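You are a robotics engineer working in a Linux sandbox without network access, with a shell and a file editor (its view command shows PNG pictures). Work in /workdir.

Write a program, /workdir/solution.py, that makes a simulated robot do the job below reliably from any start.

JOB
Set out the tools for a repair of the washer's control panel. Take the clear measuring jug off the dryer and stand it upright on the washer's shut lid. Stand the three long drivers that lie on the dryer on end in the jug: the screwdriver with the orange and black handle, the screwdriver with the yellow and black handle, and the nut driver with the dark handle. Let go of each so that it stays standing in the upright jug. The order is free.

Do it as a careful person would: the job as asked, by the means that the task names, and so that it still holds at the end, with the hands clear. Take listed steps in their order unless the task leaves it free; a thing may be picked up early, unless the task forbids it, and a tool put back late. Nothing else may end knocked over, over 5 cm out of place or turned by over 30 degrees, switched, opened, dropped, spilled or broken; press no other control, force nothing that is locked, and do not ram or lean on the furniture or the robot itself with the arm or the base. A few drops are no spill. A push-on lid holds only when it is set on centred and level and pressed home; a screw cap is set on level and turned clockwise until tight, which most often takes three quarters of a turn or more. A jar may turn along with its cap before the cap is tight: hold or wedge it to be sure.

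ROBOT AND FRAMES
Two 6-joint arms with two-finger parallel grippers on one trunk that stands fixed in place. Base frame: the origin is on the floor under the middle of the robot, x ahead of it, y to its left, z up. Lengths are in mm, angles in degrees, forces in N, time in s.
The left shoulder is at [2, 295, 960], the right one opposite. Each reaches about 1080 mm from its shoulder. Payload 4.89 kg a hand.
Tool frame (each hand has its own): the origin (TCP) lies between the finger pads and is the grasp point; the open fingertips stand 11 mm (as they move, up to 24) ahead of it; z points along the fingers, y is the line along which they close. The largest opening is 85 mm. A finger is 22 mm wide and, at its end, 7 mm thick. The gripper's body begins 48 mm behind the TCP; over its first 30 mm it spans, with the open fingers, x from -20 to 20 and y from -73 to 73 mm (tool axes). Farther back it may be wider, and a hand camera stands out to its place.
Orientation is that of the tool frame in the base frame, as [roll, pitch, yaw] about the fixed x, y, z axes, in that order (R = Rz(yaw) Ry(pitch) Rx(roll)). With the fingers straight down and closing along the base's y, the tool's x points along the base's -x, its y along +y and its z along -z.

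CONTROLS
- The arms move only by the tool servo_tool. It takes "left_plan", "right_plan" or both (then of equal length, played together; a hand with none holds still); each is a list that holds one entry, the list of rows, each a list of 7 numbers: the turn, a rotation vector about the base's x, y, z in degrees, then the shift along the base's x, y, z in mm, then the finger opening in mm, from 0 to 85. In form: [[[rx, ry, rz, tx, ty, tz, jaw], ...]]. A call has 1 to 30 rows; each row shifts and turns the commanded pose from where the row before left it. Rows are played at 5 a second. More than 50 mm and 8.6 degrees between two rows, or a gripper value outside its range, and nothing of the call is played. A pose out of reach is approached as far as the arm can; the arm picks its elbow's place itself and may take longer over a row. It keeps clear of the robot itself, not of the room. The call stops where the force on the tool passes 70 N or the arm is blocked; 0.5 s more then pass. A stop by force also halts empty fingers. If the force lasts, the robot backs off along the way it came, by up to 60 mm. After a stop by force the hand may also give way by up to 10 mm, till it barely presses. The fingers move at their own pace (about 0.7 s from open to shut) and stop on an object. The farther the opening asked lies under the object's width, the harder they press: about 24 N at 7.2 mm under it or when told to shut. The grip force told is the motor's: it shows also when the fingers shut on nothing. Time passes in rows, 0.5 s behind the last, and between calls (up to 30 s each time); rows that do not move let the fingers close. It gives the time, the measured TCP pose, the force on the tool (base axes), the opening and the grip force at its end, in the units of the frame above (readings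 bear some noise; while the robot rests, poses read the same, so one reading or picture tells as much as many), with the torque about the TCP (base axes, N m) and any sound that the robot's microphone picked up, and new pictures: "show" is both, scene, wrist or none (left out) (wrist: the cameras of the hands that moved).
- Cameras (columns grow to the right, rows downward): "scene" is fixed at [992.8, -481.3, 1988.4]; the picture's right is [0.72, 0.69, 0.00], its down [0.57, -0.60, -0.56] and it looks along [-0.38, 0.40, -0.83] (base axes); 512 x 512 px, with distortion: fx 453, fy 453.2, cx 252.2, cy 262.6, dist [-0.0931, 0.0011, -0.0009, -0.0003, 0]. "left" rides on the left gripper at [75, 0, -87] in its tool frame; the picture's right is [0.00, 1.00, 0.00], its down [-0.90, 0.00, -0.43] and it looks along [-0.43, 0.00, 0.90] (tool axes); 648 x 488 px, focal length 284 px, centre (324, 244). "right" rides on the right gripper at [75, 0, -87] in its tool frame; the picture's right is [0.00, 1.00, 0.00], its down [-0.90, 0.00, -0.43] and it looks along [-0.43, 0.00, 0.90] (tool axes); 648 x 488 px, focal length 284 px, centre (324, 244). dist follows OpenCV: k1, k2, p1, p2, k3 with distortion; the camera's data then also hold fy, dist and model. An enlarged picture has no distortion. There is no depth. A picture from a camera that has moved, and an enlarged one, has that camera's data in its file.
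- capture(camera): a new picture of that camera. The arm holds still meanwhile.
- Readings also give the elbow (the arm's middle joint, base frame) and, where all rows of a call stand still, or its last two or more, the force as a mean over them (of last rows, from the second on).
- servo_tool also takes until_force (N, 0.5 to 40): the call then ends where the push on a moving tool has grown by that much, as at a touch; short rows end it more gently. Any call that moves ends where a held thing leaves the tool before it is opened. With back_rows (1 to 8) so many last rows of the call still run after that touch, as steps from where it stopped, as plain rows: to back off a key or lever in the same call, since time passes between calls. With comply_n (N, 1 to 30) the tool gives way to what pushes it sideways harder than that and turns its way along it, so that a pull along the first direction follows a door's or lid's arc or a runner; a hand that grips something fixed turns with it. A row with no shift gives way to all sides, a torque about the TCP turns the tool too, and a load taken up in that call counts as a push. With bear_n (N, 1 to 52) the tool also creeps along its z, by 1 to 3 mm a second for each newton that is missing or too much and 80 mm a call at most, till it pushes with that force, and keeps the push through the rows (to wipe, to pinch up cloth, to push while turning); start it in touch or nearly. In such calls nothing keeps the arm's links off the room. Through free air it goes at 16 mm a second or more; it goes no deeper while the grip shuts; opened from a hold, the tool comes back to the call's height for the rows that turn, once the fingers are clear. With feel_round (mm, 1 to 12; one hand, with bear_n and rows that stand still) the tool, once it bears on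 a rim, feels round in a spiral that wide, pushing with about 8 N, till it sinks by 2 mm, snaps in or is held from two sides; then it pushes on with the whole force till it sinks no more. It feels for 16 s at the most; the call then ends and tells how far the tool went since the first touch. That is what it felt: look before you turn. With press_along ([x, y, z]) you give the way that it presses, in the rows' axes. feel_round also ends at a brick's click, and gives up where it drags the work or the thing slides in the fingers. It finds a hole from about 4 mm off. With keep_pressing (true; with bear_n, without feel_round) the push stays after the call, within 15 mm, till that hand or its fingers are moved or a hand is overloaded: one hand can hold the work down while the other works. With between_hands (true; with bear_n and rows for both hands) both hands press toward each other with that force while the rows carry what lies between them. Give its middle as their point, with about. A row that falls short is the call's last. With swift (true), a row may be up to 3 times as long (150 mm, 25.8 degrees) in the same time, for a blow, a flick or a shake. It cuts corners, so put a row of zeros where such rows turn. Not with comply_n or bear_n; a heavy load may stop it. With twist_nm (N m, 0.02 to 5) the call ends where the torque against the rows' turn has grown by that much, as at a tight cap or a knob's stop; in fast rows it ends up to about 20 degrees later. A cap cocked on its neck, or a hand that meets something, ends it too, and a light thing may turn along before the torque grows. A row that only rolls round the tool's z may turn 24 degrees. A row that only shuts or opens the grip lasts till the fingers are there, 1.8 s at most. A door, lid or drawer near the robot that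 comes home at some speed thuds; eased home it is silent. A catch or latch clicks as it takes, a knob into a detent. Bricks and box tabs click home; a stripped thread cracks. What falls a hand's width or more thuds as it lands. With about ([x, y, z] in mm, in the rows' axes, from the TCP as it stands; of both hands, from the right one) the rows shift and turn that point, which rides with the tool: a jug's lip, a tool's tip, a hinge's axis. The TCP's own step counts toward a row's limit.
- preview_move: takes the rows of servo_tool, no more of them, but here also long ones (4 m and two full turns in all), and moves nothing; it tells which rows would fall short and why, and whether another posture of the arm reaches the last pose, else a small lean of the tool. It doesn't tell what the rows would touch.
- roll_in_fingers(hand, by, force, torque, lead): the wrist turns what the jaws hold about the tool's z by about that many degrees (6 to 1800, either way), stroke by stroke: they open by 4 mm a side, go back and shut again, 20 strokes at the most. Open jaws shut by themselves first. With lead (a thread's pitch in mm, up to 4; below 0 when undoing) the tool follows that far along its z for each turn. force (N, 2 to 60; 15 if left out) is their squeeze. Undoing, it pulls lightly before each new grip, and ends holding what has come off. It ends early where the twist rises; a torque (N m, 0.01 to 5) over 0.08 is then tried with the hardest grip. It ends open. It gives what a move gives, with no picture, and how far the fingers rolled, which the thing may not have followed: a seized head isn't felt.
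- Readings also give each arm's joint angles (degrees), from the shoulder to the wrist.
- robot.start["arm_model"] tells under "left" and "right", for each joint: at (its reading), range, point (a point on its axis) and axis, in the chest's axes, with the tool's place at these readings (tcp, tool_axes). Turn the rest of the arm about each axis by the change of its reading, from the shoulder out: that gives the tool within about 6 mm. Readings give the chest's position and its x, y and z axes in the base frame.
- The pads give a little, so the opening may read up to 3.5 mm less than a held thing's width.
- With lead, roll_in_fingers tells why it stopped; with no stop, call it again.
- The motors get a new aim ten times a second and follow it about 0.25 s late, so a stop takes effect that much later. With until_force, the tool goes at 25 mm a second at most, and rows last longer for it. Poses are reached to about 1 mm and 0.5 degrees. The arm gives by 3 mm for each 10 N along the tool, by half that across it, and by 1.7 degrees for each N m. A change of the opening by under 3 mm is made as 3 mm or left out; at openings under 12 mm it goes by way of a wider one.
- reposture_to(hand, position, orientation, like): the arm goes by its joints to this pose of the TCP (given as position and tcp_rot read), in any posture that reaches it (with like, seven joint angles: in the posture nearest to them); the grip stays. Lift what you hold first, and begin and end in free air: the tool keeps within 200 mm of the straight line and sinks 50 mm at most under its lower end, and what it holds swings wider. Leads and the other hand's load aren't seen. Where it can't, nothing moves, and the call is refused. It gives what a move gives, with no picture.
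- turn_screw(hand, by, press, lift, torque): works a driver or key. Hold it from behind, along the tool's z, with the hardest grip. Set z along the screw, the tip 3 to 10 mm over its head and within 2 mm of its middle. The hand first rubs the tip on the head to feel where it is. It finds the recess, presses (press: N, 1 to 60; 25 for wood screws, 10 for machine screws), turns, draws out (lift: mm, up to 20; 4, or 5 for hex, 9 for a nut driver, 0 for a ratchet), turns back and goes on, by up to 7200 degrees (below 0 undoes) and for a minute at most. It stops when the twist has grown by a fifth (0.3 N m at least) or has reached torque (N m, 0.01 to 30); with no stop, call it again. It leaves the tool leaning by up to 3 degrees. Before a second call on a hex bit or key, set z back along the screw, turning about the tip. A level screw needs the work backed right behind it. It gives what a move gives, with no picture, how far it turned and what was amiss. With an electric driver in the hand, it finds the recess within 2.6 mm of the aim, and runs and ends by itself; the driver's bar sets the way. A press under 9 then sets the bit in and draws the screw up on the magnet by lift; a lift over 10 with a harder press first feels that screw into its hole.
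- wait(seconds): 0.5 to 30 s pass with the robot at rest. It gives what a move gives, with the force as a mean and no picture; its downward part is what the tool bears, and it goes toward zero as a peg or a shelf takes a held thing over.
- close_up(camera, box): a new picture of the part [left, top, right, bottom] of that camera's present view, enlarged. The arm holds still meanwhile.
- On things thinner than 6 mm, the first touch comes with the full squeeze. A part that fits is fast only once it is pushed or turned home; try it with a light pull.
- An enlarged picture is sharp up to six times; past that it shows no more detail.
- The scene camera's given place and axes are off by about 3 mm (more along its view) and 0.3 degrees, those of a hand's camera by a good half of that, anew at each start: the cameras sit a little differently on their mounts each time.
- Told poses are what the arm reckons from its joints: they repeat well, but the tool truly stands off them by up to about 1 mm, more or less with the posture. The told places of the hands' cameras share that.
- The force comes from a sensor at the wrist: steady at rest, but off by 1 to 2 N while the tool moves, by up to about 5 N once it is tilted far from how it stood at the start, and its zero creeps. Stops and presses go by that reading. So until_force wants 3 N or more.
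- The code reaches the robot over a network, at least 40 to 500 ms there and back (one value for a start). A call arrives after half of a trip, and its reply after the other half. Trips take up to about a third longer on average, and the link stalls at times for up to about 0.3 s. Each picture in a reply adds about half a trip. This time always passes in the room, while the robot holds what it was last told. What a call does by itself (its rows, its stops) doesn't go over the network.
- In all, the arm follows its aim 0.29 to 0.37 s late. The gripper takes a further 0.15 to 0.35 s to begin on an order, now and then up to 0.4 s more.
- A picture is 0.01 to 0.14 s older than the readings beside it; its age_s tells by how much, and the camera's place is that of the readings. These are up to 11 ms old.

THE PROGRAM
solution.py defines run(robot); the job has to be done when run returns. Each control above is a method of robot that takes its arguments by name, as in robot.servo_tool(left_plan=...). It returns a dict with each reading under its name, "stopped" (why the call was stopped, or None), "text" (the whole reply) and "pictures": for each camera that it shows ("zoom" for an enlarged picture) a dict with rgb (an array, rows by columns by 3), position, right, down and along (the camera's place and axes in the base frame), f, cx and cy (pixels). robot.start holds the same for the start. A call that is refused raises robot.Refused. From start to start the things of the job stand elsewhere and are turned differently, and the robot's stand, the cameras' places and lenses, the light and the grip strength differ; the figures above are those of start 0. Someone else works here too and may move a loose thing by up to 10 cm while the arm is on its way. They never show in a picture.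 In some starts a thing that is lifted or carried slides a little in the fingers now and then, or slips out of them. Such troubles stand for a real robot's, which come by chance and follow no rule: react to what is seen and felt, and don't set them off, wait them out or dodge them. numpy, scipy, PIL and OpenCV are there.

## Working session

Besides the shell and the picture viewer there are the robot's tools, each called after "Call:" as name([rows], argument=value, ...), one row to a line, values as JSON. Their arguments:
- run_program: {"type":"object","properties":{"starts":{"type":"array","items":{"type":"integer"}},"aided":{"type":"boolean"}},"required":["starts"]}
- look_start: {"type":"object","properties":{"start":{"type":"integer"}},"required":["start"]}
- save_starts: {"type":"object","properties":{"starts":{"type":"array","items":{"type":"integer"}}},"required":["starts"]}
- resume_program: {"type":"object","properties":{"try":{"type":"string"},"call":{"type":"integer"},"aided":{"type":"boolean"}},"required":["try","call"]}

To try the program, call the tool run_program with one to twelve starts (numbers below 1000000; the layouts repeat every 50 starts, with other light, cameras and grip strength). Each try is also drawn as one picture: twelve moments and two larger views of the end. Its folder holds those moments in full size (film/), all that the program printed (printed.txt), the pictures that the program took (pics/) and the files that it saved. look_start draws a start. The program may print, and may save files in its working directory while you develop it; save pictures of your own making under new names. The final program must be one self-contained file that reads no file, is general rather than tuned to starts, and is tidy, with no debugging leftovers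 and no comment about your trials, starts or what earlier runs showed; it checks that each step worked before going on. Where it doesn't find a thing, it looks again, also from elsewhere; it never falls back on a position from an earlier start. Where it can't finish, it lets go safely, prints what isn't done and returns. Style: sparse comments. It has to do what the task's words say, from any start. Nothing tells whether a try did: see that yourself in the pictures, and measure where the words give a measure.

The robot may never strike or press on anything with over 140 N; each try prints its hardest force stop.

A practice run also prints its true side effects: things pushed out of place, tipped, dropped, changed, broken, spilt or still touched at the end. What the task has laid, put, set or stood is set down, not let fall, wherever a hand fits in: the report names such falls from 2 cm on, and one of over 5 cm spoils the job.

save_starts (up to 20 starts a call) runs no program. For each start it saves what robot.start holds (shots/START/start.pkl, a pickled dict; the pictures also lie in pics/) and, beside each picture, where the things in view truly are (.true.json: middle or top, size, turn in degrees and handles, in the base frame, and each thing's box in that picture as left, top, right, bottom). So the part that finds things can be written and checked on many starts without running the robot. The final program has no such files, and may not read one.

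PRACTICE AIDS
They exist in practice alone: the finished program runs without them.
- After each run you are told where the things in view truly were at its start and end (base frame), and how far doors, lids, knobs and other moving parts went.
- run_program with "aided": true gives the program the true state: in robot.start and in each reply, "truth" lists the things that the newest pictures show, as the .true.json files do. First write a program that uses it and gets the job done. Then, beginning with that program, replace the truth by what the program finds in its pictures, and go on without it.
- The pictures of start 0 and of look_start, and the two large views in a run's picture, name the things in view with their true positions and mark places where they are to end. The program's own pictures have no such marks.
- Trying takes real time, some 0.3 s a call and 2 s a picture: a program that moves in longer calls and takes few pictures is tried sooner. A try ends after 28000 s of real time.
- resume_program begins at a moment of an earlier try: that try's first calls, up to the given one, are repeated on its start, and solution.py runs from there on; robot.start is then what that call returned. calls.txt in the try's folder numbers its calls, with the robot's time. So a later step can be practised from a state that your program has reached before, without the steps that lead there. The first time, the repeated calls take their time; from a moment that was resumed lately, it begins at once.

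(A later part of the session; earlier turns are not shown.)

```bash
cd /workdir/dev; cat p2_plan.py
```

```text
# ---------------------------------------------------------------- planning

JUG_JAW, DRIVER_JAW, RELEASE_JAW = 50.0, 60.0, 48.0
APPROACH, JUG_LIFT, JUG_HOP, DRIVER_LIFT, BALANCE = 110.0, 26.0, 56.0, 48.0, 70.0


def joined(*parts):
    return np.concatenate([b[0] for b in parts]), np.concatenate([b[1] for b in parts])


def carried(thing, pose):
    points, radii = thing.balls()
    return pose.local(points), radii


def looking(eye, target):
    """The hand's pose that aims its camera, hanging under it, from the eye at the target."""
    R = frame(target - eye, -UP) @ turn([0, 1, 0], 25.5)
    return Pose(eye - R @ [75, 0, -87], R)


def plan_travel(arm, start, goal, load, obstacles):
    """A way by turns of the joints, raised as far as it has to be."""
    def raised(pose, mm):
        return [pose.moved(mm * UP - 0.4 * mm * unit((pose.p - arm.base) * [1, 1, 0]))] * (mm > 0)

    best, widest = None, 2.0
    home = Pose(arm.base + [400, 130, 470] * arm.mirror, aim(0, 10))
    need = min(30.0, clearance([start, goal], load, obstacles) - 3)
    for via, first, last in sorted(product((0, 1), (0, 60, 130, 210), (0, 60, 130, 210)), key=lambda o: 300 * o[0] + o[1] + o[2]):
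        keys = [start] + raised(start, first) + [home] * via + raised(goal, last) + [goal]
        if np.isnan(arm.solve(keys)[0]).any():
            continue
        path = [q for a, b in zip(keys, keys[1:]) for q in arm.sweep(a, b)]
        links = arm.solve(path)[1]
        gap = min([clearance(path, load, obstacles)] + [o.distance(links).min() - 40 for o in obstacles])
        if gap > need:
            return path
        if gap > widest:
            best, widest = path, gap
    return best


def rim_grasp(jug, where, sense, pitch, camera):
    """One finger inside and one outside the wall, pointing down and along it."""
    out, along = heading(where), sense * heading(where + 90)
    rise = unit(UP + out * (JUG_RIM - JUG_FOOT) / JUG_H)
    z = -np.cos(np.radians(pitch)) * rise + np.sin(np.radians(pitch)) * along
    pads = jug.foot + (JUG_RIM - 3) * out + JUG_H * UP - 21 * rise
    return Pose(pads - 5 * z, frame(z, camera * along))


def jug_spot(machines):
    """The place on the lid that is farthest in and still easy to reach."""
    corner = machines.lid + [LID[0] + 115, LID[2] + 100, 0]
    spots = [corner + t * (machines.lid - corner) for t in np.linspace(1, 0, 11)]
    return next((s for s in spots if flat(s - ARM_BASE) < 890), corner)


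def jug_routes(jug, goal, machines, others):
    """Ways for the jug's foot, low over the tops; first those that keep off the edges and go round other things."""
    routes = []
    for via in [(jug.foot + goal) / 2, *machines.spots(50)]:
        legs = [np.linspace(a, b, int(flat(b - a) / 10) + 1, endpoint=False) for a, b in ((jug.foot, via), (via, goal))]
        points = np.r_[legs[0], legs[1], goal[None]] * [1, 1, 0] + (DRYER_Z + 15) * UP
        over = np.any([o.distance(points) < JUG_FOOT + 12 for o in others] + [np.zeros(len(points), bool)], 0)
        edge = machines.inside(points, (DRYER[0], WASHER[1] - 90, DRYER[2], WASHER[3])) < 60
        step = (machines.inside(points, DRYER) < 30) & (machines.inside(points, LID) < 30)
        height = np.where(machines.inside(points, LID) > -JUG_FOOT - 20, LID_Z, DRYER_Z) + JUG_LIFT
        height = np.maximum(height, over * (DRYER_Z + JUG_HOP))
        index = np.arange(len(points))
        points[:, 2] = (height - 10 * np.maximum(np.abs(index - index[:, None]) - 1, 0)).max(1)
        routes.append((len(points) + 6 * over.sum() + 4 * edge.sum() + 2 * step.sum(), points))
    return [points for _, points in sorted(routes, key=lambda o: o[0])]


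def jug_grasps(arm, jug, machines, others):
    """Grasps of the jug's wall, best first."""
    hand, options = hand_balls(JUG_JAW), []
    for off, side, sense, pitch, camera in product((40, 55, 70, 85, 100, 115, 128, 145), (-1, 1), (-1, 1),
                                                   (5, 15, 25, 33, 40, 47, 55), (-1, 1)):
        grasp = rim_grasp(jug, jug.yaw + side * off, sense, pitch, camera)
        ends = [grasp.backed(APPROACH), grasp, grasp.moved(JUG_HOP * UP)]
        slack = arm.slack(ends, [machines])
        if slack > 0:
            gap = min(clearance(ends[:2], hand, [machines] + others), clearance(ends[:2], hand, [jug]) + 6)
            if gap > 8:
                options.append((min(gap, 22) + min(slack, 12) - abs(off - 88) / 5 - abs(pitch - 15) / 4 - 4 * camera, grasp))
    return [grasp for _, grasp in sorted(options, key=lambda o: -o[0])]


def plan_jug(arm, jug, machines, others, goal):
    """How to move the jug to the goal: (grasp, way, the hand's pose at the goal)."""
    routes, grasps = jug_routes(jug, goal, machines, others), jug_grasps(arm, jug, machines, others)
    for choice, grasp in product((routes[:3], routes[3:30:3]), grasps[:40]):
        load, foot = joined(hand_balls(5), carried(jug, grasp)), grasp.local(jug.foot)
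        for route, off in product(choice, (0, -15, 15, -30, 30, -45, 45)):
            spin = wrap(bearing(goal - arm.base) + off - bearing(grasp.R[:, 2]))

            def curve(t):
                R = turn(UP, spin * t) @ grasp.R
                return Pose([np.interp(t, np.linspace(0, 1, len(route)), c) for c in route.T] - R @ foot, R)
            down = grasp.turned(turn(UP, spin), jug.foot).moved(goal - jug.foot)
            if arm.slack([down, down.backed(APPROACH)], [machines]) > 3:
                path, room = [curve(0)] + sample(curve, 22), [machines] + others
                if arm.slack([grasp] + path + [down], [machines]) > 0 and \
                        clearance(path, load, room) > min(10, clearance(path[:1], load, room) - 1):
                    return grasp, path, down
    return None


def driver_grasp(driver, at, tilt, camera=1, roll=0.0):
    """Across the handle, the fingers leaning towards the tip by tilt and the camera on the tip's side (1) or not."""
    along = heading(driver.yaw)
    z = turn(along, roll) @ (np.sin(np.radians(tilt)) * along - np.cos(np.radians(tilt)) * UP)
    R = frame(z, camera * along)
    lowest = max(fingertip(jaw) * -z[2] + (jaw / 2 + 6) * abs(R[2, 1]) for jaw in (32, DRIVER_JAW)) + 11 * abs(R[2, 0])
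    height = 17.5 - 0.058 * at
    return Pose(driver.at(at) - z * (3.0 + lowest - height) / -z[2], R)


def pick_gap(arm, grasp, machines, others):
    """Room for the hand on its way to a lying driver, or -1 where the arm can't go."""
    ends = [grasp.backed(APPROACH), grasp.backed(40), grasp]
    if arm.slack(ends + [grasp.moved((DRIVER_LIFT + 18) * UP)], [machines]) <= 0:
        return -1.0
    points, radii = hand_balls(DRIVER_JAW)
    body = points[:, 2] < -45
    if clearance(ends, (points[body], radii[body]), [machines]) < 12:
        return -1.0
    return clearance(ends, (points, radii), others)


def standing_grasp(arm, driver, machines, others, room=7.0):
    """A grasp near the butt from which the driver can be stood in the jug."""
    for tilt in (43, 36, 29):
        grasp = driver_grasp(driver, 31, tilt)
        if pick_gap(arm, grasp, machines, others) > room:
            return grasp
    return None


def hand_for(held, goal, pointing):
    """The hand's pose that puts the held driver at the goal, with the fingers pointing about as given."""
    R = frame(goal.axis, pointing) @ frame(held.axis, UP).T
    return Pose(goal.tip - R @ held.tip, R)


def leaning(kind, jug, towards, back, aside, share):
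    """A driver with its tip on the jug's floor, leaning by a share of the way to the rim."""
    depth = JUG_H - JUG_FLOOR
    reach = np.sqrt((JUG_RIM - 3) ** 2 - aside ** 2) + back
    lean = share * (np.arctan2(reach, depth) - np.arcsin((RADIUS_AT_RIM[kind] + 3.5) / np.hypot(reach, depth)))
    up = np.cos(lean) * UP + np.sin(lean) * heading(towards)
    tip = jug.foot + JUG_FLOOR * UP - back * heading(towards) + aside * heading(towards + 90)
    return Driver(kind, tip + LENGTH[kind] * up, -up)


def entry_length(goal):
    return (JUG_H + 22) / -goal.axis[2]


def insertions(arm, held, jug, standing, room, tried):
    """Ways to stand the held driver in the jug, best first: (goal, the hand's pose there).

    The shafts all pass the jug's middle on the same side, so that they miss each other."""
    ahead = bearing(jug.foot - arm.base)
    hand, radii = hand_balls(RELEASE_JAW), held.balls()[1]
    options = []
    tips = ((5, 4), (6, 9), (8, 14), (13, 18), (22, 24), (13, 0), (13, -7), (22, -17))
    for towards, (rank, (back, aside)), share in product(range(-165, 181, 15), enumerate(tips), (1.0, 0.5)):
        goal = leaning(held.kind, jug, ahead + towards, back, aside, share)
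        if any(flat(goal.tip - t.tip) < 12 and flat(goal.butt - t.butt) < 30 for t in tried):
            continue
        points, slides = goal.balls()[0], np.arange(0, entry_length(goal), 12.0)
        way = points - np.multiply.outer(slides, goal.axis)[:, None]
        gap = min([(o.distance(way) - radii).min() for o in standing], default=20.0)
        merit = min(gap, 10) * 3 + 70 * share - 3 * rank
        if len(standing) < 2:
            merit -= abs(abs(towards) - 62) / 5
        if gap > -4:
            options.append((merit, goal))
    ranked = []
    for merit, goal in sorted(options, key=lambda o: -o[0]):
        if len(ranked) > 150:
            break
        for off in (0, -18, 18, -36, 36, -54, 54):
            final = hand_for(held, goal, heading(ahead + off))
            ends = [final.moved(-goal.axis * 90), final, final.backed(40), final.backed(APPROACH)]
            slack = arm.slack(ends, room)
            if slack > 0:
                gap = min(clearance(ends, hand, standing + room), clearance(ends, hand, [jug]) + 4)
                if gap > 2:
                    ranked.append((merit + min(gap, 18) * 1.5 + min(slack, 8) - abs(off) / 9, goal, final))
    return [(goal, final) for _, goal, final in sorted(ranked, key=lambda o: -o[0])]


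def way_down(arm, held, goal, final):
    """From the tip over the mouth, well inside the rim, to just over the floor; tilted back at first where reach is short."""
    mouth = final.moved(-goal.axis * entry_length(goal) + 16 * heading(goal.yaw))
    tip = mouth.place(held.tip)
    sideways = np.cross(final.R[:, 2], UP)
    for tilt in (0, 8, 16, 24, 32, 40):
        over = mouth.turned(turn(sideways, tilt), tip)
        path = [over] + line(over, final.moved(-goal.axis * 80), 5, held.tip)
        if arm.slack(path) > 2:
            return path + line(path[-1], final.moved(-goal.axis * 20), 4)
    return None


def way_up(arm, start, held, over, obstacles, style):
    """From a level driver beside the jug to one with its tip over the mouth: by a close, a wide or a free swing."""
    load, middle = joined(hand_balls(32), held.balls()), held.at(BALANCE)
    if style == "free":
        return plan_travel(arm, start, over, load, obstacles)
    here, there = start.place(middle), over.place(middle)
    need = min(12.0, clearance([start, over], load, obstacles) - 1)
    choices = {"close": ((0, 35, 70), (0.4, 0.15), (0.8, 0.95, 0.6)), "wide": ((70, 110, 150), (0.0, -0.3), (0.2, 0.5, 0.8))}
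    for extra, along, share in product(*choices[style]):
        beside = np.r_[(here + along * (there - here))[:2], there[2] + extra - 10]
        knots = [(share, beside)] + [(1.0, there + extra * UP)] * (extra > 0)
        path = arm.guided(start, over, middle, knots)
        if arm.slack([start] + path, obstacles) > 0 and clearance(path, load, obstacles) > need:
            return path
    return None


def level_pose(pose, held, middle, yaw):
    """The hand moved and turned about the vertical so that the driver's middle and yaw are as given."""
    turned = pose.turned(turn(UP, yaw - bearing(pose.R @ held.axis)), pose.p)
    return turned.moved(middle - turned.place(held.at(BALANCE)))


def level_way(arm, start, held, keys, machines, obstacles):
    """A way on to the key poses that keeps the driver level, and turns it only well inside a machine's top."""
    load, middle = joined(hand_balls(32), held.balls()), held.at(BALANCE)
    need = min(8.0, clearance([start, keys[-1]], load, obstacles + [machines]) - 1)
    here, there = start.place(middle), keys[0].place(middle)
    extent = LID if machines.inside(there, WASHER) > 0 else DRYER
    spots = [machines.lid + [x, y, there[2] - LID_Z] for x in extent[0] + np.array([85, 150, 220])
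             for y in np.linspace(extent[2] + 90, extent[3] - 90, 5)]
    spots.sort(key=lambda s: flat(s - here) + flat(s - there))
    spin = wrap(bearing(keys[0].R @ held.axis) - bearing(start.R @ held.axis))
    onward = [q for a, b in zip(keys, keys[1:]) for q in line(a, b, 30)]
    if arm.slack(keys + onward[::-1], obstacles + [machines]) <= 0 or \
            clearance(keys + onward, load, obstacles + [machines]) < need:
        return None
    roll = arm.solve([start, keys[0]])[0][:, 5]
    total = min((spin, spin - 360, spin + 360), key=lambda a: abs(a * arm.mirror[1] + roll[1] - roll[0]))
    for spot in [None] + spots:
        first = start.moved((machines.within(np.r_[here[:2], there[2]], extent, 70) if spot is None else spot) - here)
        second = first if spot is None else first.turned(turn(UP, total), spot)
        legs = [(start, first, 0.0), (first, keys[0], total)] if spot is None else \
            [(start, first, 0.0), (first, second, total), (second, keys[0], 0.0)]
        path = [q for a, b, angle in legs for q in line(a, b, 30, middle, angle)]
        if arm.slack([start] + path, obstacles + [machines]) > 0 and clearance(path, load, obstacles + [machines]) > need:
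            return path + onward
    return None


def ways_to_jug(arm, start, held, jug, machines, obstacles):
    """Level ways to the jug's side; the gap between the machines is crossed lengthwise, tip first."""
    here = start.place(held.at(BALANCE))
    if here[1] > machines.lid[1] + WASHER[2]:
        yield [start]
    if abs((start.R @ held.axis)[2]) > 0.6:
        return
    for yaw, dx in ((112, -35), (68, 55), (90, 110), (90, 0), (112, 0), (68, 10), (90, -100), (68, 100), (112, -70), (125, -40),
                    (125, -80), (140, -50)):
        keys = [np.array([jug.foot[0] + dx, machines.lid[1] + y, max(here[2], DRYER_Z + 13 + DRIVER_LIFT)])
                for y in (DRYER[3] - 60, WASHER[2] + 30)]
        poses = [level_pose(start, held, key, yaw) for key in keys]
        if clearance(poses[1:], held.balls(), [jug]) > 18 and keys[0][0] > machines.lid[0] + DRYER[0] + 60:
            path = level_way(arm, start, held, poses, machines, obstacles)
            if path:
                yield path


def entries(arm, held, jug, standing, room, tried):
    """The best ways into the jug: (goal, the hand's pose there, the way down)."""
    found = []
    for goal, final in insertions(arm, held, jug, standing, room, tried):
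        down = way_down(arm, held, goal, final) if sum(flat(goal.butt - other.butt) < 35 for other, *_ in found) < 2 else None
        if down and clearance(down, held.balls(), standing) > -4:
            found.append((goal, final, down))
            if len(found) == 6:
                break
    return found


def plan_carry(arm, start, held, jug, standing, machines, others, tried=()):
    """From a lifted driver to one over the jug's mouth: (goal, the hand's pose there, level way, way up)."""
    room = [machines] + [o for o in others if isinstance(o, Body)]
    ways_in = entries(arm, held, jug, standing, room, tried)
    levels = sorted(ways_to_jug(arm, start, held, jug, machines, others), key=len) if ways_in else []
    for choice, style in product((ways_in[:3], ways_in[3:]), ("close", "wide", "free")):
        for (goal, final, down), level in product(choice, levels + [[start]] * (style == "free")):
            up = way_up(arm, level[-1], held, down[0], [machines] + others, style)
            if up:
                return goal, final, level, up
    return None


def shifting_grasps(arm, driver, machines, others):
    """Grasps near the driver's centre of mass, for laying it down elsewhere."""
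    options = []
    for at, tilt, camera, roll in product((62, 40, 24), (0, -14, 14, -28, 28, -42, 42), (1, -1), (0, -13, 13, -22, 22)):
        if tilt * camera > -30:
            grasp = driver_grasp(driver, at, tilt, camera, roll)
            gap = pick_gap(arm, grasp, machines, others)
            if gap > 0:
                slack = arm.slack([grasp.moved(60 * UP)])
                options.append((min(gap, 14) * 2 + min(slack, 10) - abs(tilt) / 7 - abs(roll) + at / 5, grasp))
    return [grasp for _, grasp in sorted(options, key=lambda o: -o[0])]


def resting_places(driver, machines, others, yaws, tops):
    """Free places on these tops to lay the driver, the nearest first."""
    here, places = driver.at(BALANCE), []
    for extent, top in tops:
        crossing = (here[1] > machines.lid[1] + WASHER[2] - 30) != (top == LID_Z)
        for dx, dy, yaw in product(np.arange(extent[0] + 80, extent[1] - 80, 50), np.arange(extent[2] + 70, extent[3] - 60, 50), yaws):
            x, y, _ = machines.lid + [dx, dy, 0] - BALANCE * heading(yaw)
            goal = Driver.lying(driver.kind, x, y, yaw, top)
            points = goal.balls()[0]
            if machines.inside(points[:5], extent).min() > 55 and machines.inside(points, extent).min() > 10 and \
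                    all(o.distance(points).min() > 35 for o in others) and np.linalg.norm(goal.butt - driver.butt) > 30:
                cost = flat(goal.at(BALANCE) - here) + abs(wrap(yaw - driver.yaw)) + abs(wrap(yaw - 90)) + 400 * crossing
                places.append((cost, goal))
    return [goal for _, goal in sorted(places, key=lambda o: o[0])]


def plan_shift(arm, taker, driver, machines, others, halfway):
    """How the arm lays a driver where the taker can grasp its butt, or halfway: just in the open on the dryer.

    Returns the grasp, the way and the hand's pose at its end."""
    def takeable(goal):
        retakes = [driver_grasp(goal, 62, 0, camera) for camera in (1, -1)] if halfway else [driver_grasp(goal, 31, 43)]
        return any(taker.slack([q.moved(70 * UP), q.backed(APPROACH)]) > 12 and pick_gap(taker, q, machines, others) > 25 for q in retakes)

    grasps = shifting_grasps(arm, driver, machines, others)
    if not grasps:
        return None
    yaws, tops = (range(0, 360, 30), [(DRYER, DRYER_Z)]) if halfway else (range(60, 151, 15), [(DRYER, DRYER_Z), (LID, LID_Z)])
    goals = list(islice(filter(takeable, resting_places(driver, machines, others, yaws, tops)), 40))
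    for lift, goal, grasp in product((DRIVER_LIFT, 280.0)[:1 + halfway], goals, grasps[:6] + grasps[6::6]):
        held = driver.held_by(grasp)
        down = level_pose(grasp, held, goal.at(BALANCE), goal.yaw)
        if pick_gap(arm, down, machines, others) > 15:
            lifted = grasp.moved((lift + np.clip(down.p[2] - grasp.p[2], 0, 20)) * UP)
            above = down.moved([0, 0, lifted.p[2] - down.p[2]])
            if clearance(line(grasp, lifted), joined(hand_balls(32), held.balls()), others) > -2:
                path = level_way(arm, lifted, held, [above], machines, others)
                if path:
                    return grasp, [lifted] + path + line(above, down.moved(DRIVER_LIFT * UP)), down
    return None
```

```bash
cd /workdir/dev; cat p3_vision.py
```

```text
# ---------------------------------------------------------------- seeing

def ramp(values, low, high):
    return np.clip((values - low) / (high - low), 0, 1)


class View:
    """A hand's picture with its camera; what the arms cover in it counts as unseen."""

    def __init__(self, picture, arms):
        self.rgb = np.asarray(picture["rgb"], np.float32)
        self.eye = np.array(picture["position"], float)
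        self.axes = np.array([picture[k] for k in ("right", "down", "along")], float).T
        self.focal = np.array([picture["f"], picture.get("fy", picture["f"])], float)
        self.centre = np.array([picture["cx"], picture["cy"]], float) - 0.5
        self.dist = np.array(picture.get("dist", np.zeros(5)), float)
        self.size = self.rgb.shape[1::-1]
        centres = np.concatenate([arm.centres for arm in arms]) - self.eye
        reach = (centres ** 2).sum(1) - np.concatenate([arm.radii for arm in arms]) ** 2
        ahead = (centres @ self.axes[:, 2] > 0) & (reach > 0)
        covered = (self.rays(4) @ centres[ahead].T > np.sqrt(reach[ahead])).any(-1)
        self.free = cv2.resize(cv2.erode(np.float32(~covered), np.ones((3, 3))), self.size)
        self.maps = {}

    def rays(self, step):
        u, v = np.meshgrid(*[np.arange(step / 2 - 0.5, n, step) for n in self.size])
        bent = (np.stack([u, v], -1) - self.centre) / self.focal
        true = cv2.undistortPoints(bent.reshape(-1, 1, 2), np.eye(3), self.dist).reshape(bent.shape)
        return unit(np.dstack([true, np.ones(u.shape)]) @ self.axes.T)

    def project(self, points):
        d = np.float32(points - self.eye) @ np.float32(self.axes)
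        depth = np.maximum(d[..., 2], 1e-3)
        x, y = np.clip(d[..., 0] / depth, -1.7, 1.7), np.clip(d[..., 1] / depth, -1.4, 1.4)
        if self.dist.any():
            k1, k2, p1, p2, k3 = np.float32(self.dist)
            r = np.minimum(x * x + y * y, 2.6)
            gain = 1 + r * (k1 + r * (k2 + r * k3))
            x, y = x * gain + 2 * p1 * x * y + p2 * (r + 2 * x * x), y * gain + p1 * (r + 2 * y * y) + 2 * p2 * x * y
        return np.stack([x, y], -1) * np.float32(self.focal) + np.float32(self.centre)

    def read(self, image, pixels):
        rows = pixels.reshape(len(pixels), -1, 2)
        return cv2.remap(image, rows, None, cv2.INTER_LINEAR).reshape(pixels.shape[:-1] + image.shape[2:])

    def shows(self, points):
        return self.read(self.free, self.project(np.reshape(points, (1, -1, 3))))[0] > 0.5

    def paints(self, machines):
        """Maps of orange, of yellow, of black and of log light, measured against the white tops."""
        if "paints" not in self.maps:
            tops = machines.spots(20)
            tops = tops[self.shows(tops)]
            white = np.median(self.read(self.rgb, self.project(tops[None]))[0], 0) if len(tops) > 30 else \
                np.full(3, np.percentile(self.rgb, 85))
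            r, g, b = np.moveaxis((self.rgb + 1) / np.float32(white + 1), -1, 0)
            light = np.maximum(np.maximum(r, g), b)
            strength, hue = (r - b) / light, (g - b) / (np.abs(r - b) + 0.01)
            vivid = ramp(strength, 0.18, 0.5) * ramp(r, 0.35, 0.6)
            self.maps["paints"] = np.dstack([vivid * ramp(np.abs(hue - 0.32), 0.22, 0.1), vivid * ramp(np.abs(hue - 0.74), 0.24, 0.12),
                                             ramp(light, 0.66, 0.38) * ramp(np.abs(strength), 0.55, 0.3), np.log(light + 0.05)])
        return self.maps["paints"]

    def edges(self, curves, blur):
        """Per piece of the curves: the steps of light and of green from left to right, of light along it, and its length."""
        if blur not in self.maps:
            light = np.log(self.rgb + 12)
            planes = [cv2.GaussianBlur(p, (0, 0), b) for p, b in ((light.mean(2), blur), (light @ np.float32([-0.6, 1, -0.4]), blur + 0.6))]
            slopes = [cv2.Sobel(p, -1, dx, 1 - dx) * b * 0.31 for p, b in zip(planes, (blur, blur + 0.6)) for dx in (1, 0)]
            self.maps[blur] = np.dstack(slopes) * self.free[..., None]
        pixels = self.project(curves)
        step = pixels[..., 1:, :] - pixels[..., :-1, :]
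        length = np.hypot(step[..., 0], step[..., 1]) + 1e-6
        g = self.read(self.maps[blur], (pixels[..., 1:, :] + pixels[..., :-1, :]) / 2)
        tx, ty = step[..., 0] / length, step[..., 1] / length
        return g[..., 1] * tx - g[..., 0] * ty, g[..., 3] * tx - g[..., 2] * ty, g[..., 0] * tx + g[..., 1] * ty, length


def climb(score, start, spread, rounds=12, count=110):
    """Climbs a score of many parameter rows at once; returns the best row and its score."""
    random = np.random.default_rng(0)
    best, shape = np.array(start, float), np.diag(np.array(spread, float))
    for _ in range(rounds):
        rows = np.vstack([best, best + random.standard_normal((count, len(best))) @ shape.T])
        values = score(rows)
        order = np.argsort(-values)[:count // 9]
        steps, best = rows[order] - best, rows[order[0]]
        shape = np.linalg.cholesky(0.55 * steps.T @ steps / len(order) + 0.25 * shape @ shape.T)
    return best, float(values.max())


def peaks(score, rows, apart, count):
    """The best rows that differ from each other by more than `apart` in some parameter."""
    values = np.concatenate([score(part) for part in np.array_split(rows, len(rows) // 1500 + 1)])
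    found = []
    while len(found) < count and values.max() > -np.inf:
        found.append(rows[values.argmax()])
        values[(np.abs(rows - found[-1]) <= apart).all(1)] = -np.inf
    return found


def grid(*ranges):
    return np.stack(np.meshgrid(*[np.arange(*r, dtype=float) for r in ranges]), -1).reshape(-1, len(ranges))


def find_machines(views):
    """Fits the edges of the two white tops and of the lid; returns the machines and how well they fit."""
    def edge(x0, y0, x1, y1, z=DRYER_Z - 3):
        return np.linspace([x0, y0, z], [x1, y1, z], 21)[1:-1]
    curves = [edge(LID[0], LID[2], LID[0], -110, LID_Z), edge(LID[0], 110, LID[0], LID[3], LID_Z),
              edge(DRYER[0] + 5, DRYER[2], DRYER[0] + 5, DRYER[3])]
    for x0, x1, y0, y1 in (DRYER, WASHER):
        curves += [edge(x1, y0, x0, y0), edge(x0, y1, x1, y1), edge(x1, y1, x1, y0), edge(x1 + 9, y0, x1 + 9, y1)]
    curves, size = np.array(curves), np.array([0.25, 0.25, 0.4] + [0.4, 0.4, 0.12, 0.12] * 2)[:, None]

    def score(rows, blur):
        total = 0.0
        for view in views:
            step, _, along, _ = view.edges(curves + np.c_[rows, 0 * rows[:, 0]][:, None, None], blur)
            total += (np.tanh(step / size) - 0.5 * np.tanh(np.abs(along) / size)).mean((1, 2))
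        return total
    seeds = peaks(lambda rows: score(rows, 2.5), grid((540, 900, 7), (100, 760, 7)), 25, 5)
    best, fit = max((climb(lambda rows: score(rows, 1.5), s, (5, 5), 6, 45) for s in seeds), key=lambda o: o[1])
    return Machines(np.r_[best, LID_Z]), fit


def jug_outline(eye, feet):
    """For jugs at these feet: the outline with the inside on its left, the near rim and the far foot."""
    d = eye - feet
    wall = JUG_FOOT + (JUG_RIM - JUG_FOOT) * d[:, 2] / JUG_H
    half = np.degrees(np.arccos(np.minimum(wall / np.hypot(d[:, 0], d[:, 1]), 0.999)))[:, None]
    near = np.degrees(np.arctan2(d[:, 1], d[:, 0]))[:, None]
    t, one = np.linspace(0, 1, 17), np.ones(17)

    def curve(angle, z):
        radius = JUG_FOOT + (JUG_RIM - JUG_FOOT) * z / JUG_H
        return feet[:, None] + radius[:, None] * heading(near + angle) + z[:, None] * UP
    front, back = half * (2 * t - 1), half + (360 - 2 * half) * t
    return np.stack([curve(front, 1.5 * one), curve(half * one, 8 + (JUG_H - 14) * t), curve(-half * one, JUG_H - 6 - (JUG_H - 14) * t),
                     curve(back, (JUG_H - 1) * one), curve(front, (JUG_H - 1) * one), curve(back, 3 * one)], 1)


def handle_outline(eye, feet, yaws):
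    """Both edges of the jug's handle, each with the inside on its left."""
    spine = np.r_[[[63, 133], [70, 133], [79, 133], [87, 131], [93, 125]], np.linspace([95, 117], [92, 29], 8)]
    out, side = heading(yaws)[:, None], heading(yaws + 90)[:, None]
    points = feet[:, None] + spine[:, :1] * out + spine[:, 1:] * UP
    normal = unit(np.cross(points - eye, np.gradient(points, axis=1)))
    offset = normal * (4.9 + 6.6 * np.abs((normal * side).sum(-1, keepdims=True)))
    return np.stack([points + offset, (points - offset)[:, ::-1]], 1)


def glass_edges(view, curves, blur):
    """How much each piece looks like the edge of tinted clear plastic, and like any faint edge; and its length."""
    light, green, along, length = view.edges(curves, blur)
    faint = np.tanh(np.abs(light) / 0.07) - 0.8 * np.tanh(np.abs(along) / 0.07)
    return 0.5 * faint + 0.3 * np.tanh(light / 0.07) - 0.7 * np.tanh(green / 0.008), faint, length


def find_jug(views, machines, near=None, reach=130.0):
    """The upright jug that fits the views best, on either machine or near a point; and how well it and its handle fit."""
    def feet(rows):
        points = np.c_[rows[:, :2], 0 * rows[:, 0]]
        return points + np.outer(np.maximum(machines.top(points), DRYER_Z), UP)

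    def body(rows, blur=1.0):
        total = 0.0
        for view in views:
            tinted, faint, length = glass_edges(view, jug_outline(view.eye, feet(rows)), blur)
            value = np.concatenate([tinted[:, :4], 0.5 * faint[:, 4:]], 1)
            total += (value * length).sum((1, 2)) / (length[:, :4].sum((1, 2)) + 40)
        return total / len(views)

    def handle(rows, blur=1.0):
        total = 0.0
        for view in views:
            tinted, _, length = glass_edges(view, handle_outline(view.eye, feet(rows), rows[:, 2]), blur)
            one, other = tinted[:, 0], tinted[:, 1, ::-1]
            total += ((np.minimum(one, other) + 0.15 * (one + other)) * length[:, 0]).sum(1) / (length[:, 0].sum(1) + 15)
        return total / len(views)

    rows = machines.lid[:2] + grid((WASHER[0] + 20, DRYER[1] - 40, 7), (DRYER[2] + 20, WASHER[3] - 20, 7))
    if near is not None:
        rows = near[:2] + grid((-reach, reach + 1, 4), (-reach, reach + 1, 4))
    rows = rows[np.any([v.shows(feet(rows) + 60 * UP) for v in views], 0)]
    if not len(rows):
        return None, 0.0, 0.0
    seeds = peaks(lambda r: body(r, 2.2), rows, 14, 6)
    spot, fit = max((climb(body, s, (4, 4), 6, 45) for s in seeds), key=lambda o: o[1])
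    turns = np.c_[np.tile(spot, (180, 1)), np.arange(0, 360, 2.0)]
    seeds = peaks(handle, turns, 12, 3)
    best, _ = max((climb(lambda r: body(r) + 0.4 * handle(r), s, (1, 1, 2.5), 6, 45) for s in seeds), key=lambda o: o[1])
    return Jug(feet(best[None])[0], wrap(best[2])), fit, handle(best[None])[0]


def driver_fit(view, machines, kind, butts, axes):
    """How well drivers at these places match a view: the handle's outline, its colour bands, the shaft and the tip."""
    size, length = HANDLE[kind], LENGTH[kind]
    paint, paints = ("orange", "yellow", "dark").index(kind), view.paints(machines)
    butts, axes = np.float32(butts)[:, None], np.float32(axes)[:, None]

    def station(mm):
        points = butts + np.float32(mm)[:, None] * axes
        ray = unit(points - np.float32(view.eye))
        across = unit(np.cross(axes, ray))
        return points, np.cross(ray, across), across

    def look(points):
        pixels = view.project(points)
        return view.read(paints, pixels), view.read(view.free, pixels)

    share = np.array([0.21, 0.3, 0.39, 0.48, 0.57, 0.66, 0.73, 0.86, 0.92])
    radius = np.interp(share, (0.15, 0.5, 0.62, 0.72, 0.79, 0.86, 0.93), (16.2, 16, 15, 13.2, 11.8, 12.6, 13))
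    rim = [(10, 10, 6, a, paint) for a in (110, 140, 180, -140, -110)] + [(size - 7, 7, 6, a, paint) for a in (-60, -25, 25, 60)]
    rim += [(s * size, r, 0, a, paint if s > 0.8 else 2) for s, r in zip(share, radius) for a in (-90, 90)]
    mm, ball, disc, angle, channel = np.array(rim).T
    points, along, across = station(mm)
    out = np.cos(np.radians(angle))[:, None] * along + np.sin(np.radians(angle))[:, None] * across
    points = points + ball[:, None] * out + disc[:, None] * unit(out - (out * axes).sum(-1, keepdims=True) * axes + 1e-6)
    seen, free = look(points[:, :, None] + out[:, :, None] * np.array([-4.5, -1.4, 1.4, 4.0])[:, None])
    step = 0.5 * np.tanh(np.abs(seen[..., 2, 3] - seen[..., 1, 3]) / 0.25) + 0.5 * np.tanh(np.abs(seen[..., 3, 3] - seen[..., 0, 3]) / 0.4)
    step *= 0.45 + 0.55 * ramp(seen[..., 3, 3], -1.1, -0.7)
    black = (seen[..., :2, 2].mean(-1) * (0.25 + step) - 0.3 - seen[..., 0, :2].sum(-1)) * free.min(-1)
    outline = np.where(channel == 2, black, 1.4 * seen[..., :2, paint].mean(-1) - seen[..., 2:, paint].mean(-1) - 0.3)
    weight = np.where((mm < 0.2 * size) | (mm > 0.8 * size), 1.6, 1.0)
    total = (outline * weight).sum(1) / weight.sum()

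    if paint < 2:
        points, along, across = station([0.15 * size + d for d in (-5, -1.6, 1.6, 5)] + [0.79 * size - d for d in (-5, -1.6, 1.6, 5)])
        front = np.cross(axes, across)
        sides = 0.7 * front[:, :, None] + 0.7 * across[:, :, None] * np.array([-1, 1])[:, None]
        seen, _ = look(points[:, :, None] + np.repeat([16, 12], 4)[:, None, None] * sides)
        total = 0.75 * total + 0.25 * ((seen[..., paint] - seen[..., 2]).mean(-1) * np.tile([1, 1, -1, -1], 2)).mean(1)

    mm = np.r_[np.linspace(size + 8, length - 14, 9), length - 7, length - 2, length + 3, length + 8]
    radius = np.where(mm > length - 20, 6.5, 3.8) if paint == 2 else np.full(len(mm), 3.0)
    points, _, across = station(mm)
    offsets = np.c_[np.outer(radius, [-0.6, 0, 0.6]), -radius - 2.6, radius + 2.6]
    seen, free = look(points[:, :, None] + offsets[..., None] * across[:, :, None])
    core, beside = seen[..., :3, 3], seen[..., 3:, 3]
    ridge = np.maximum(beside.min(-1) - core.min(-1), core.max(-1) - beside.max(-1))
    ridge = np.tanh(np.maximum(ridge, 0) / 0.25) * free.min(-1) * (0.35 + 0.65 * ramp(beside.min(-1), -1.1, -0.7))
    return 0.65 * total + 0.35 * ridge @ np.r_[np.ones(11), -1, -1] / 11


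def resting(kind, machines, rows):
    """Butts and axes of lying drivers, from the handle's x, y, the yaw, and what is added to the height and the slope."""
    middle, along = np.c_[rows[:, :2], 0 * rows[:, 0]], heading(rows[:, 2])
    mm = np.array([-20, 0, 20, 60, 90, 120, LENGTH[kind] - 52])
    tops = machines.top(middle[:, None] + mm[:, None] * along[:, None])
    middle[:, 2] = np.maximum(tops[:, :3].max(1), DRYER_Z) + 15 + rows[:, 3]
    slope = np.maximum(((tops[:, 3:] + (7 if kind == "dark" else 4) - middle[:, 2:]) / mm[3:]).max(1), -0.06)
    axes = unit(along + np.outer(slope + rows[:, 4], UP))
    return middle - 50 * axes, axes


def borne(machines, butts, axes):
    """From 0 to 1: whether something lies under the driver on both sides of its centre of mass."""
    points = butts[:, None] + np.array([10, 35, 60, 80, 55, 80, 130, 190])[:, None] * axes[:, None]
    inside = np.maximum(machines.inside(points, DRYER), machines.inside(points, WASHER))
    return ramp(np.minimum(inside[:, :4].max(1), inside[:, 4:].max(1)), -8, 3)


def find_lying(views, machines, kind, near=None, reach=130.0):
    """Places where this driver may lie on the machines, best first, with how well each fits."""
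    def score(rows):
        rows = np.c_[rows, np.zeros((len(rows), 5 - rows.shape[1]))]
        butts, axes = resting(kind, machines, rows)
        fits = [driver_fit(v, machines, kind, butts, axes) for v in views]
        unusual = 0.1 * np.tanh((rows[:, 3:] / [9, 0.12]) ** 2).sum(1) + 0.4 * (1 - borne(machines, butts, axes))
        return 0.5 * (np.max(fits, 0) + np.mean(fits, 0)) - unusual

    spots = machines.spots(7, 45) + 15 * UP
    if near is not None:
        spots = spots[np.hypot(*(spots - near)[:, :2].T) < reach]
    likely = np.zeros(len(spots))
    for view in views if len(spots) else []:
        pixels = view.project(spots[:, None, None] + np.array([6, 40])[:, None, None] * heading(np.arange(0, 360, 22.5)))
        seen = view.read(view.paints(machines), pixels)
        black = (seen[:, 0, :, 2] * view.read(view.free, pixels[:, 0])).mean(1)
        around = 1 - seen[:, 1, :, 2].mean(1) if kind == "dark" else seen[:, 1, :, list(LENGTH).index(kind)].max(1)
        likely = np.maximum(likely, black * (0.15 + around))
    likely *= ramp(np.maximum(machines.inside(spots, DRYER), machines.inside(spots, WASHER)), -60, 0)
    spots = spots[np.argsort(-likely)[:min(320, (likely > 0.15).sum())]]
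    if not len(spots):
        return []
    rows = np.c_[np.repeat(spots[:, :2], 40, 0), np.tile(np.arange(0, 360, 9.0), len(spots))]
    fits = [climb(score, s, (5, 5, 4), 7, 63) for s in peaks(score, rows, (25, 25, 40), 10)]
    found = []
    for row, fit in sorted(fits, key=lambda o: -o[1])[:3]:
        row = np.r_[row, 0, 0]
        raised, better = climb(score, row, (3, 3, 1.2, 2, 0.03))
        propped = better > fit + 0.05 and (raised[3] > 6 or abs(raised[4]) > 0.13)
        butts, axes = resting(kind, machines, (raised if propped else row)[None])
        found.append((Driver(kind, butts[0], axes[0]), better))
    return sorted(found, key=lambda o: -o[1])


def find_held(views, machines, held, pose):
    """The held driver in the tool frame, after it may have slid or swung between the pads; and how well it fits."""
    pinch = -held.butt @ held.axis
    ways = np.array([held.axis, unit(np.cross(held.axis, [0, 1, 0])), [0, 1, 0]])

    def drivers(rows):
        axes = unit(held.axis + np.radians(rows[:, 3:]) @ ways[1:])
        return held.at(pinch) + rows[:, :3] @ ways - pinch * axes, axes

    def score(rows):
        butts, axes = drivers(rows)
        fits = [driver_fit(v, machines, held.kind, pose.place(butts), axes @ pose.R.T) for v in views]
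        return np.mean(fits, 0) - 0.02 * np.log1p((rows / [8, 3, 1.5, 5, 1.5]) ** 2).sum(1)

    seeds = peaks(score, grid((-12, 25, 3), (-6, 7, 3), (0, 1), (-30, 31, 1.5), (0, 1)), (4, 4, 1, 4, 1), 3)
    best, fit = max((climb(score, s, (2, 2, 0.7, 1.2, 0.7)) for s in seeds), key=lambda o: o[1])
    midway = best * [1, 1, 0, 1, 0]  # the pads centre it; what shows to the side is the cameras' error
    return Driver(held.kind, *[a[0] for a in drivers(midway[None])]), fit


def find_standing(views, machines, kind, jug, last=None):
    """This driver standing in the jug, from where it meets the floor and the rim; and how well it fits."""
    def drivers(rows):
        tips = jug.foot + np.c_[rows[:, :2], JUG_FLOOR + np.abs(rows[:, 4])]
        axes = unit(tips - jug.foot - np.c_[rows[:, 2:4], np.full(len(rows), JUG_H)])
        return tips - LENGTH[kind] * axes, axes

    def score(rows):
        butts, axes = drivers(rows)
        fits = [driver_fit(v, machines, kind, butts, axes) for v in views]
        outside = np.maximum(np.hypot(*rows[:, :2].T) - JUG_FOOT + 4, 0) + np.maximum(np.hypot(*rows[:, 2:4].T) - JUG_RIM + 12, 0)
        moved = 0 if last is None else np.log1p((((butts + LENGTH[kind] * axes - last.tip) / 10) ** 2).sum(1)) + \
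            np.log1p((((butts - last.butt) / 20) ** 2).sum(1))
        return 0.5 * (np.max(fits, 0) + np.mean(fits, 0)) - 0.02 * outside - 0.004 * np.abs(rows[:, 4]) - 0.02 * moved

    rows = grid((-40, 41, 10), (-40, 41, 10), (0, 360, 6), (34, 47, 9), (0, 1))
    rows[:, 2:4] = rows[:, 3:4] * heading(rows[:, 2])[:, :2]
    seeds = peaks(score, rows[np.hypot(*rows[:, :2].T) < 45], (15, 15, 8, 8, 1), 4)
    if last is not None:
        seeds.append(np.r_[(last.tip - jug.foot)[:2], (last.at(LENGTH[kind] - 148) - jug.foot)[:2], 0])
    best, fit = max((climb(score, s, (5, 5, 2.5, 2.5, 2)) for s in seeds), key=lambda o: o[1])
    return Driver(kind, *[a[0] for a in drivers(best[None])]), fit


def find_clutter(view, machines, drivers):
    """Coloured things on the dryer that are none of the drivers."""
    x, y = np.meshgrid(np.arange(DRYER[0] + 6, DRYER[1] - 6, 3), np.arange(DRYER[2] + 6, DRYER[3] - 6, 3))
    points = np.dstack([x + machines.lid[0], y + machines.lid[1], np.full(x.shape, DRYER_Z + 15)])
    coloured = view.read(view.paints(machines), view.project(points))[..., :2].sum(-1) > 0.35
    for driver in drivers:
        coloured &= driver.distance(points) > 5
    labels, count = ndimage.label(ndimage.binary_opening(coloured, np.ones((4, 4))))
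    found = []
    for blob in (points[labels == n] for n in range(1, count + 1)):
        middle, sides, angle = cv2.minAreaRect(np.float32(blob[:, :2]))
        if len(blob) > 150 and min(sides) > 25:
            middle, half = np.r_[middle, blob[0, 2]], heading(angle + 90.0 * (sides[1] > sides[0])) * (np.ptp(sides) / 2 + 3)
            found.append(Clutter(middle - half, middle + half, min(sides) / 2 + 4))
    return found
```

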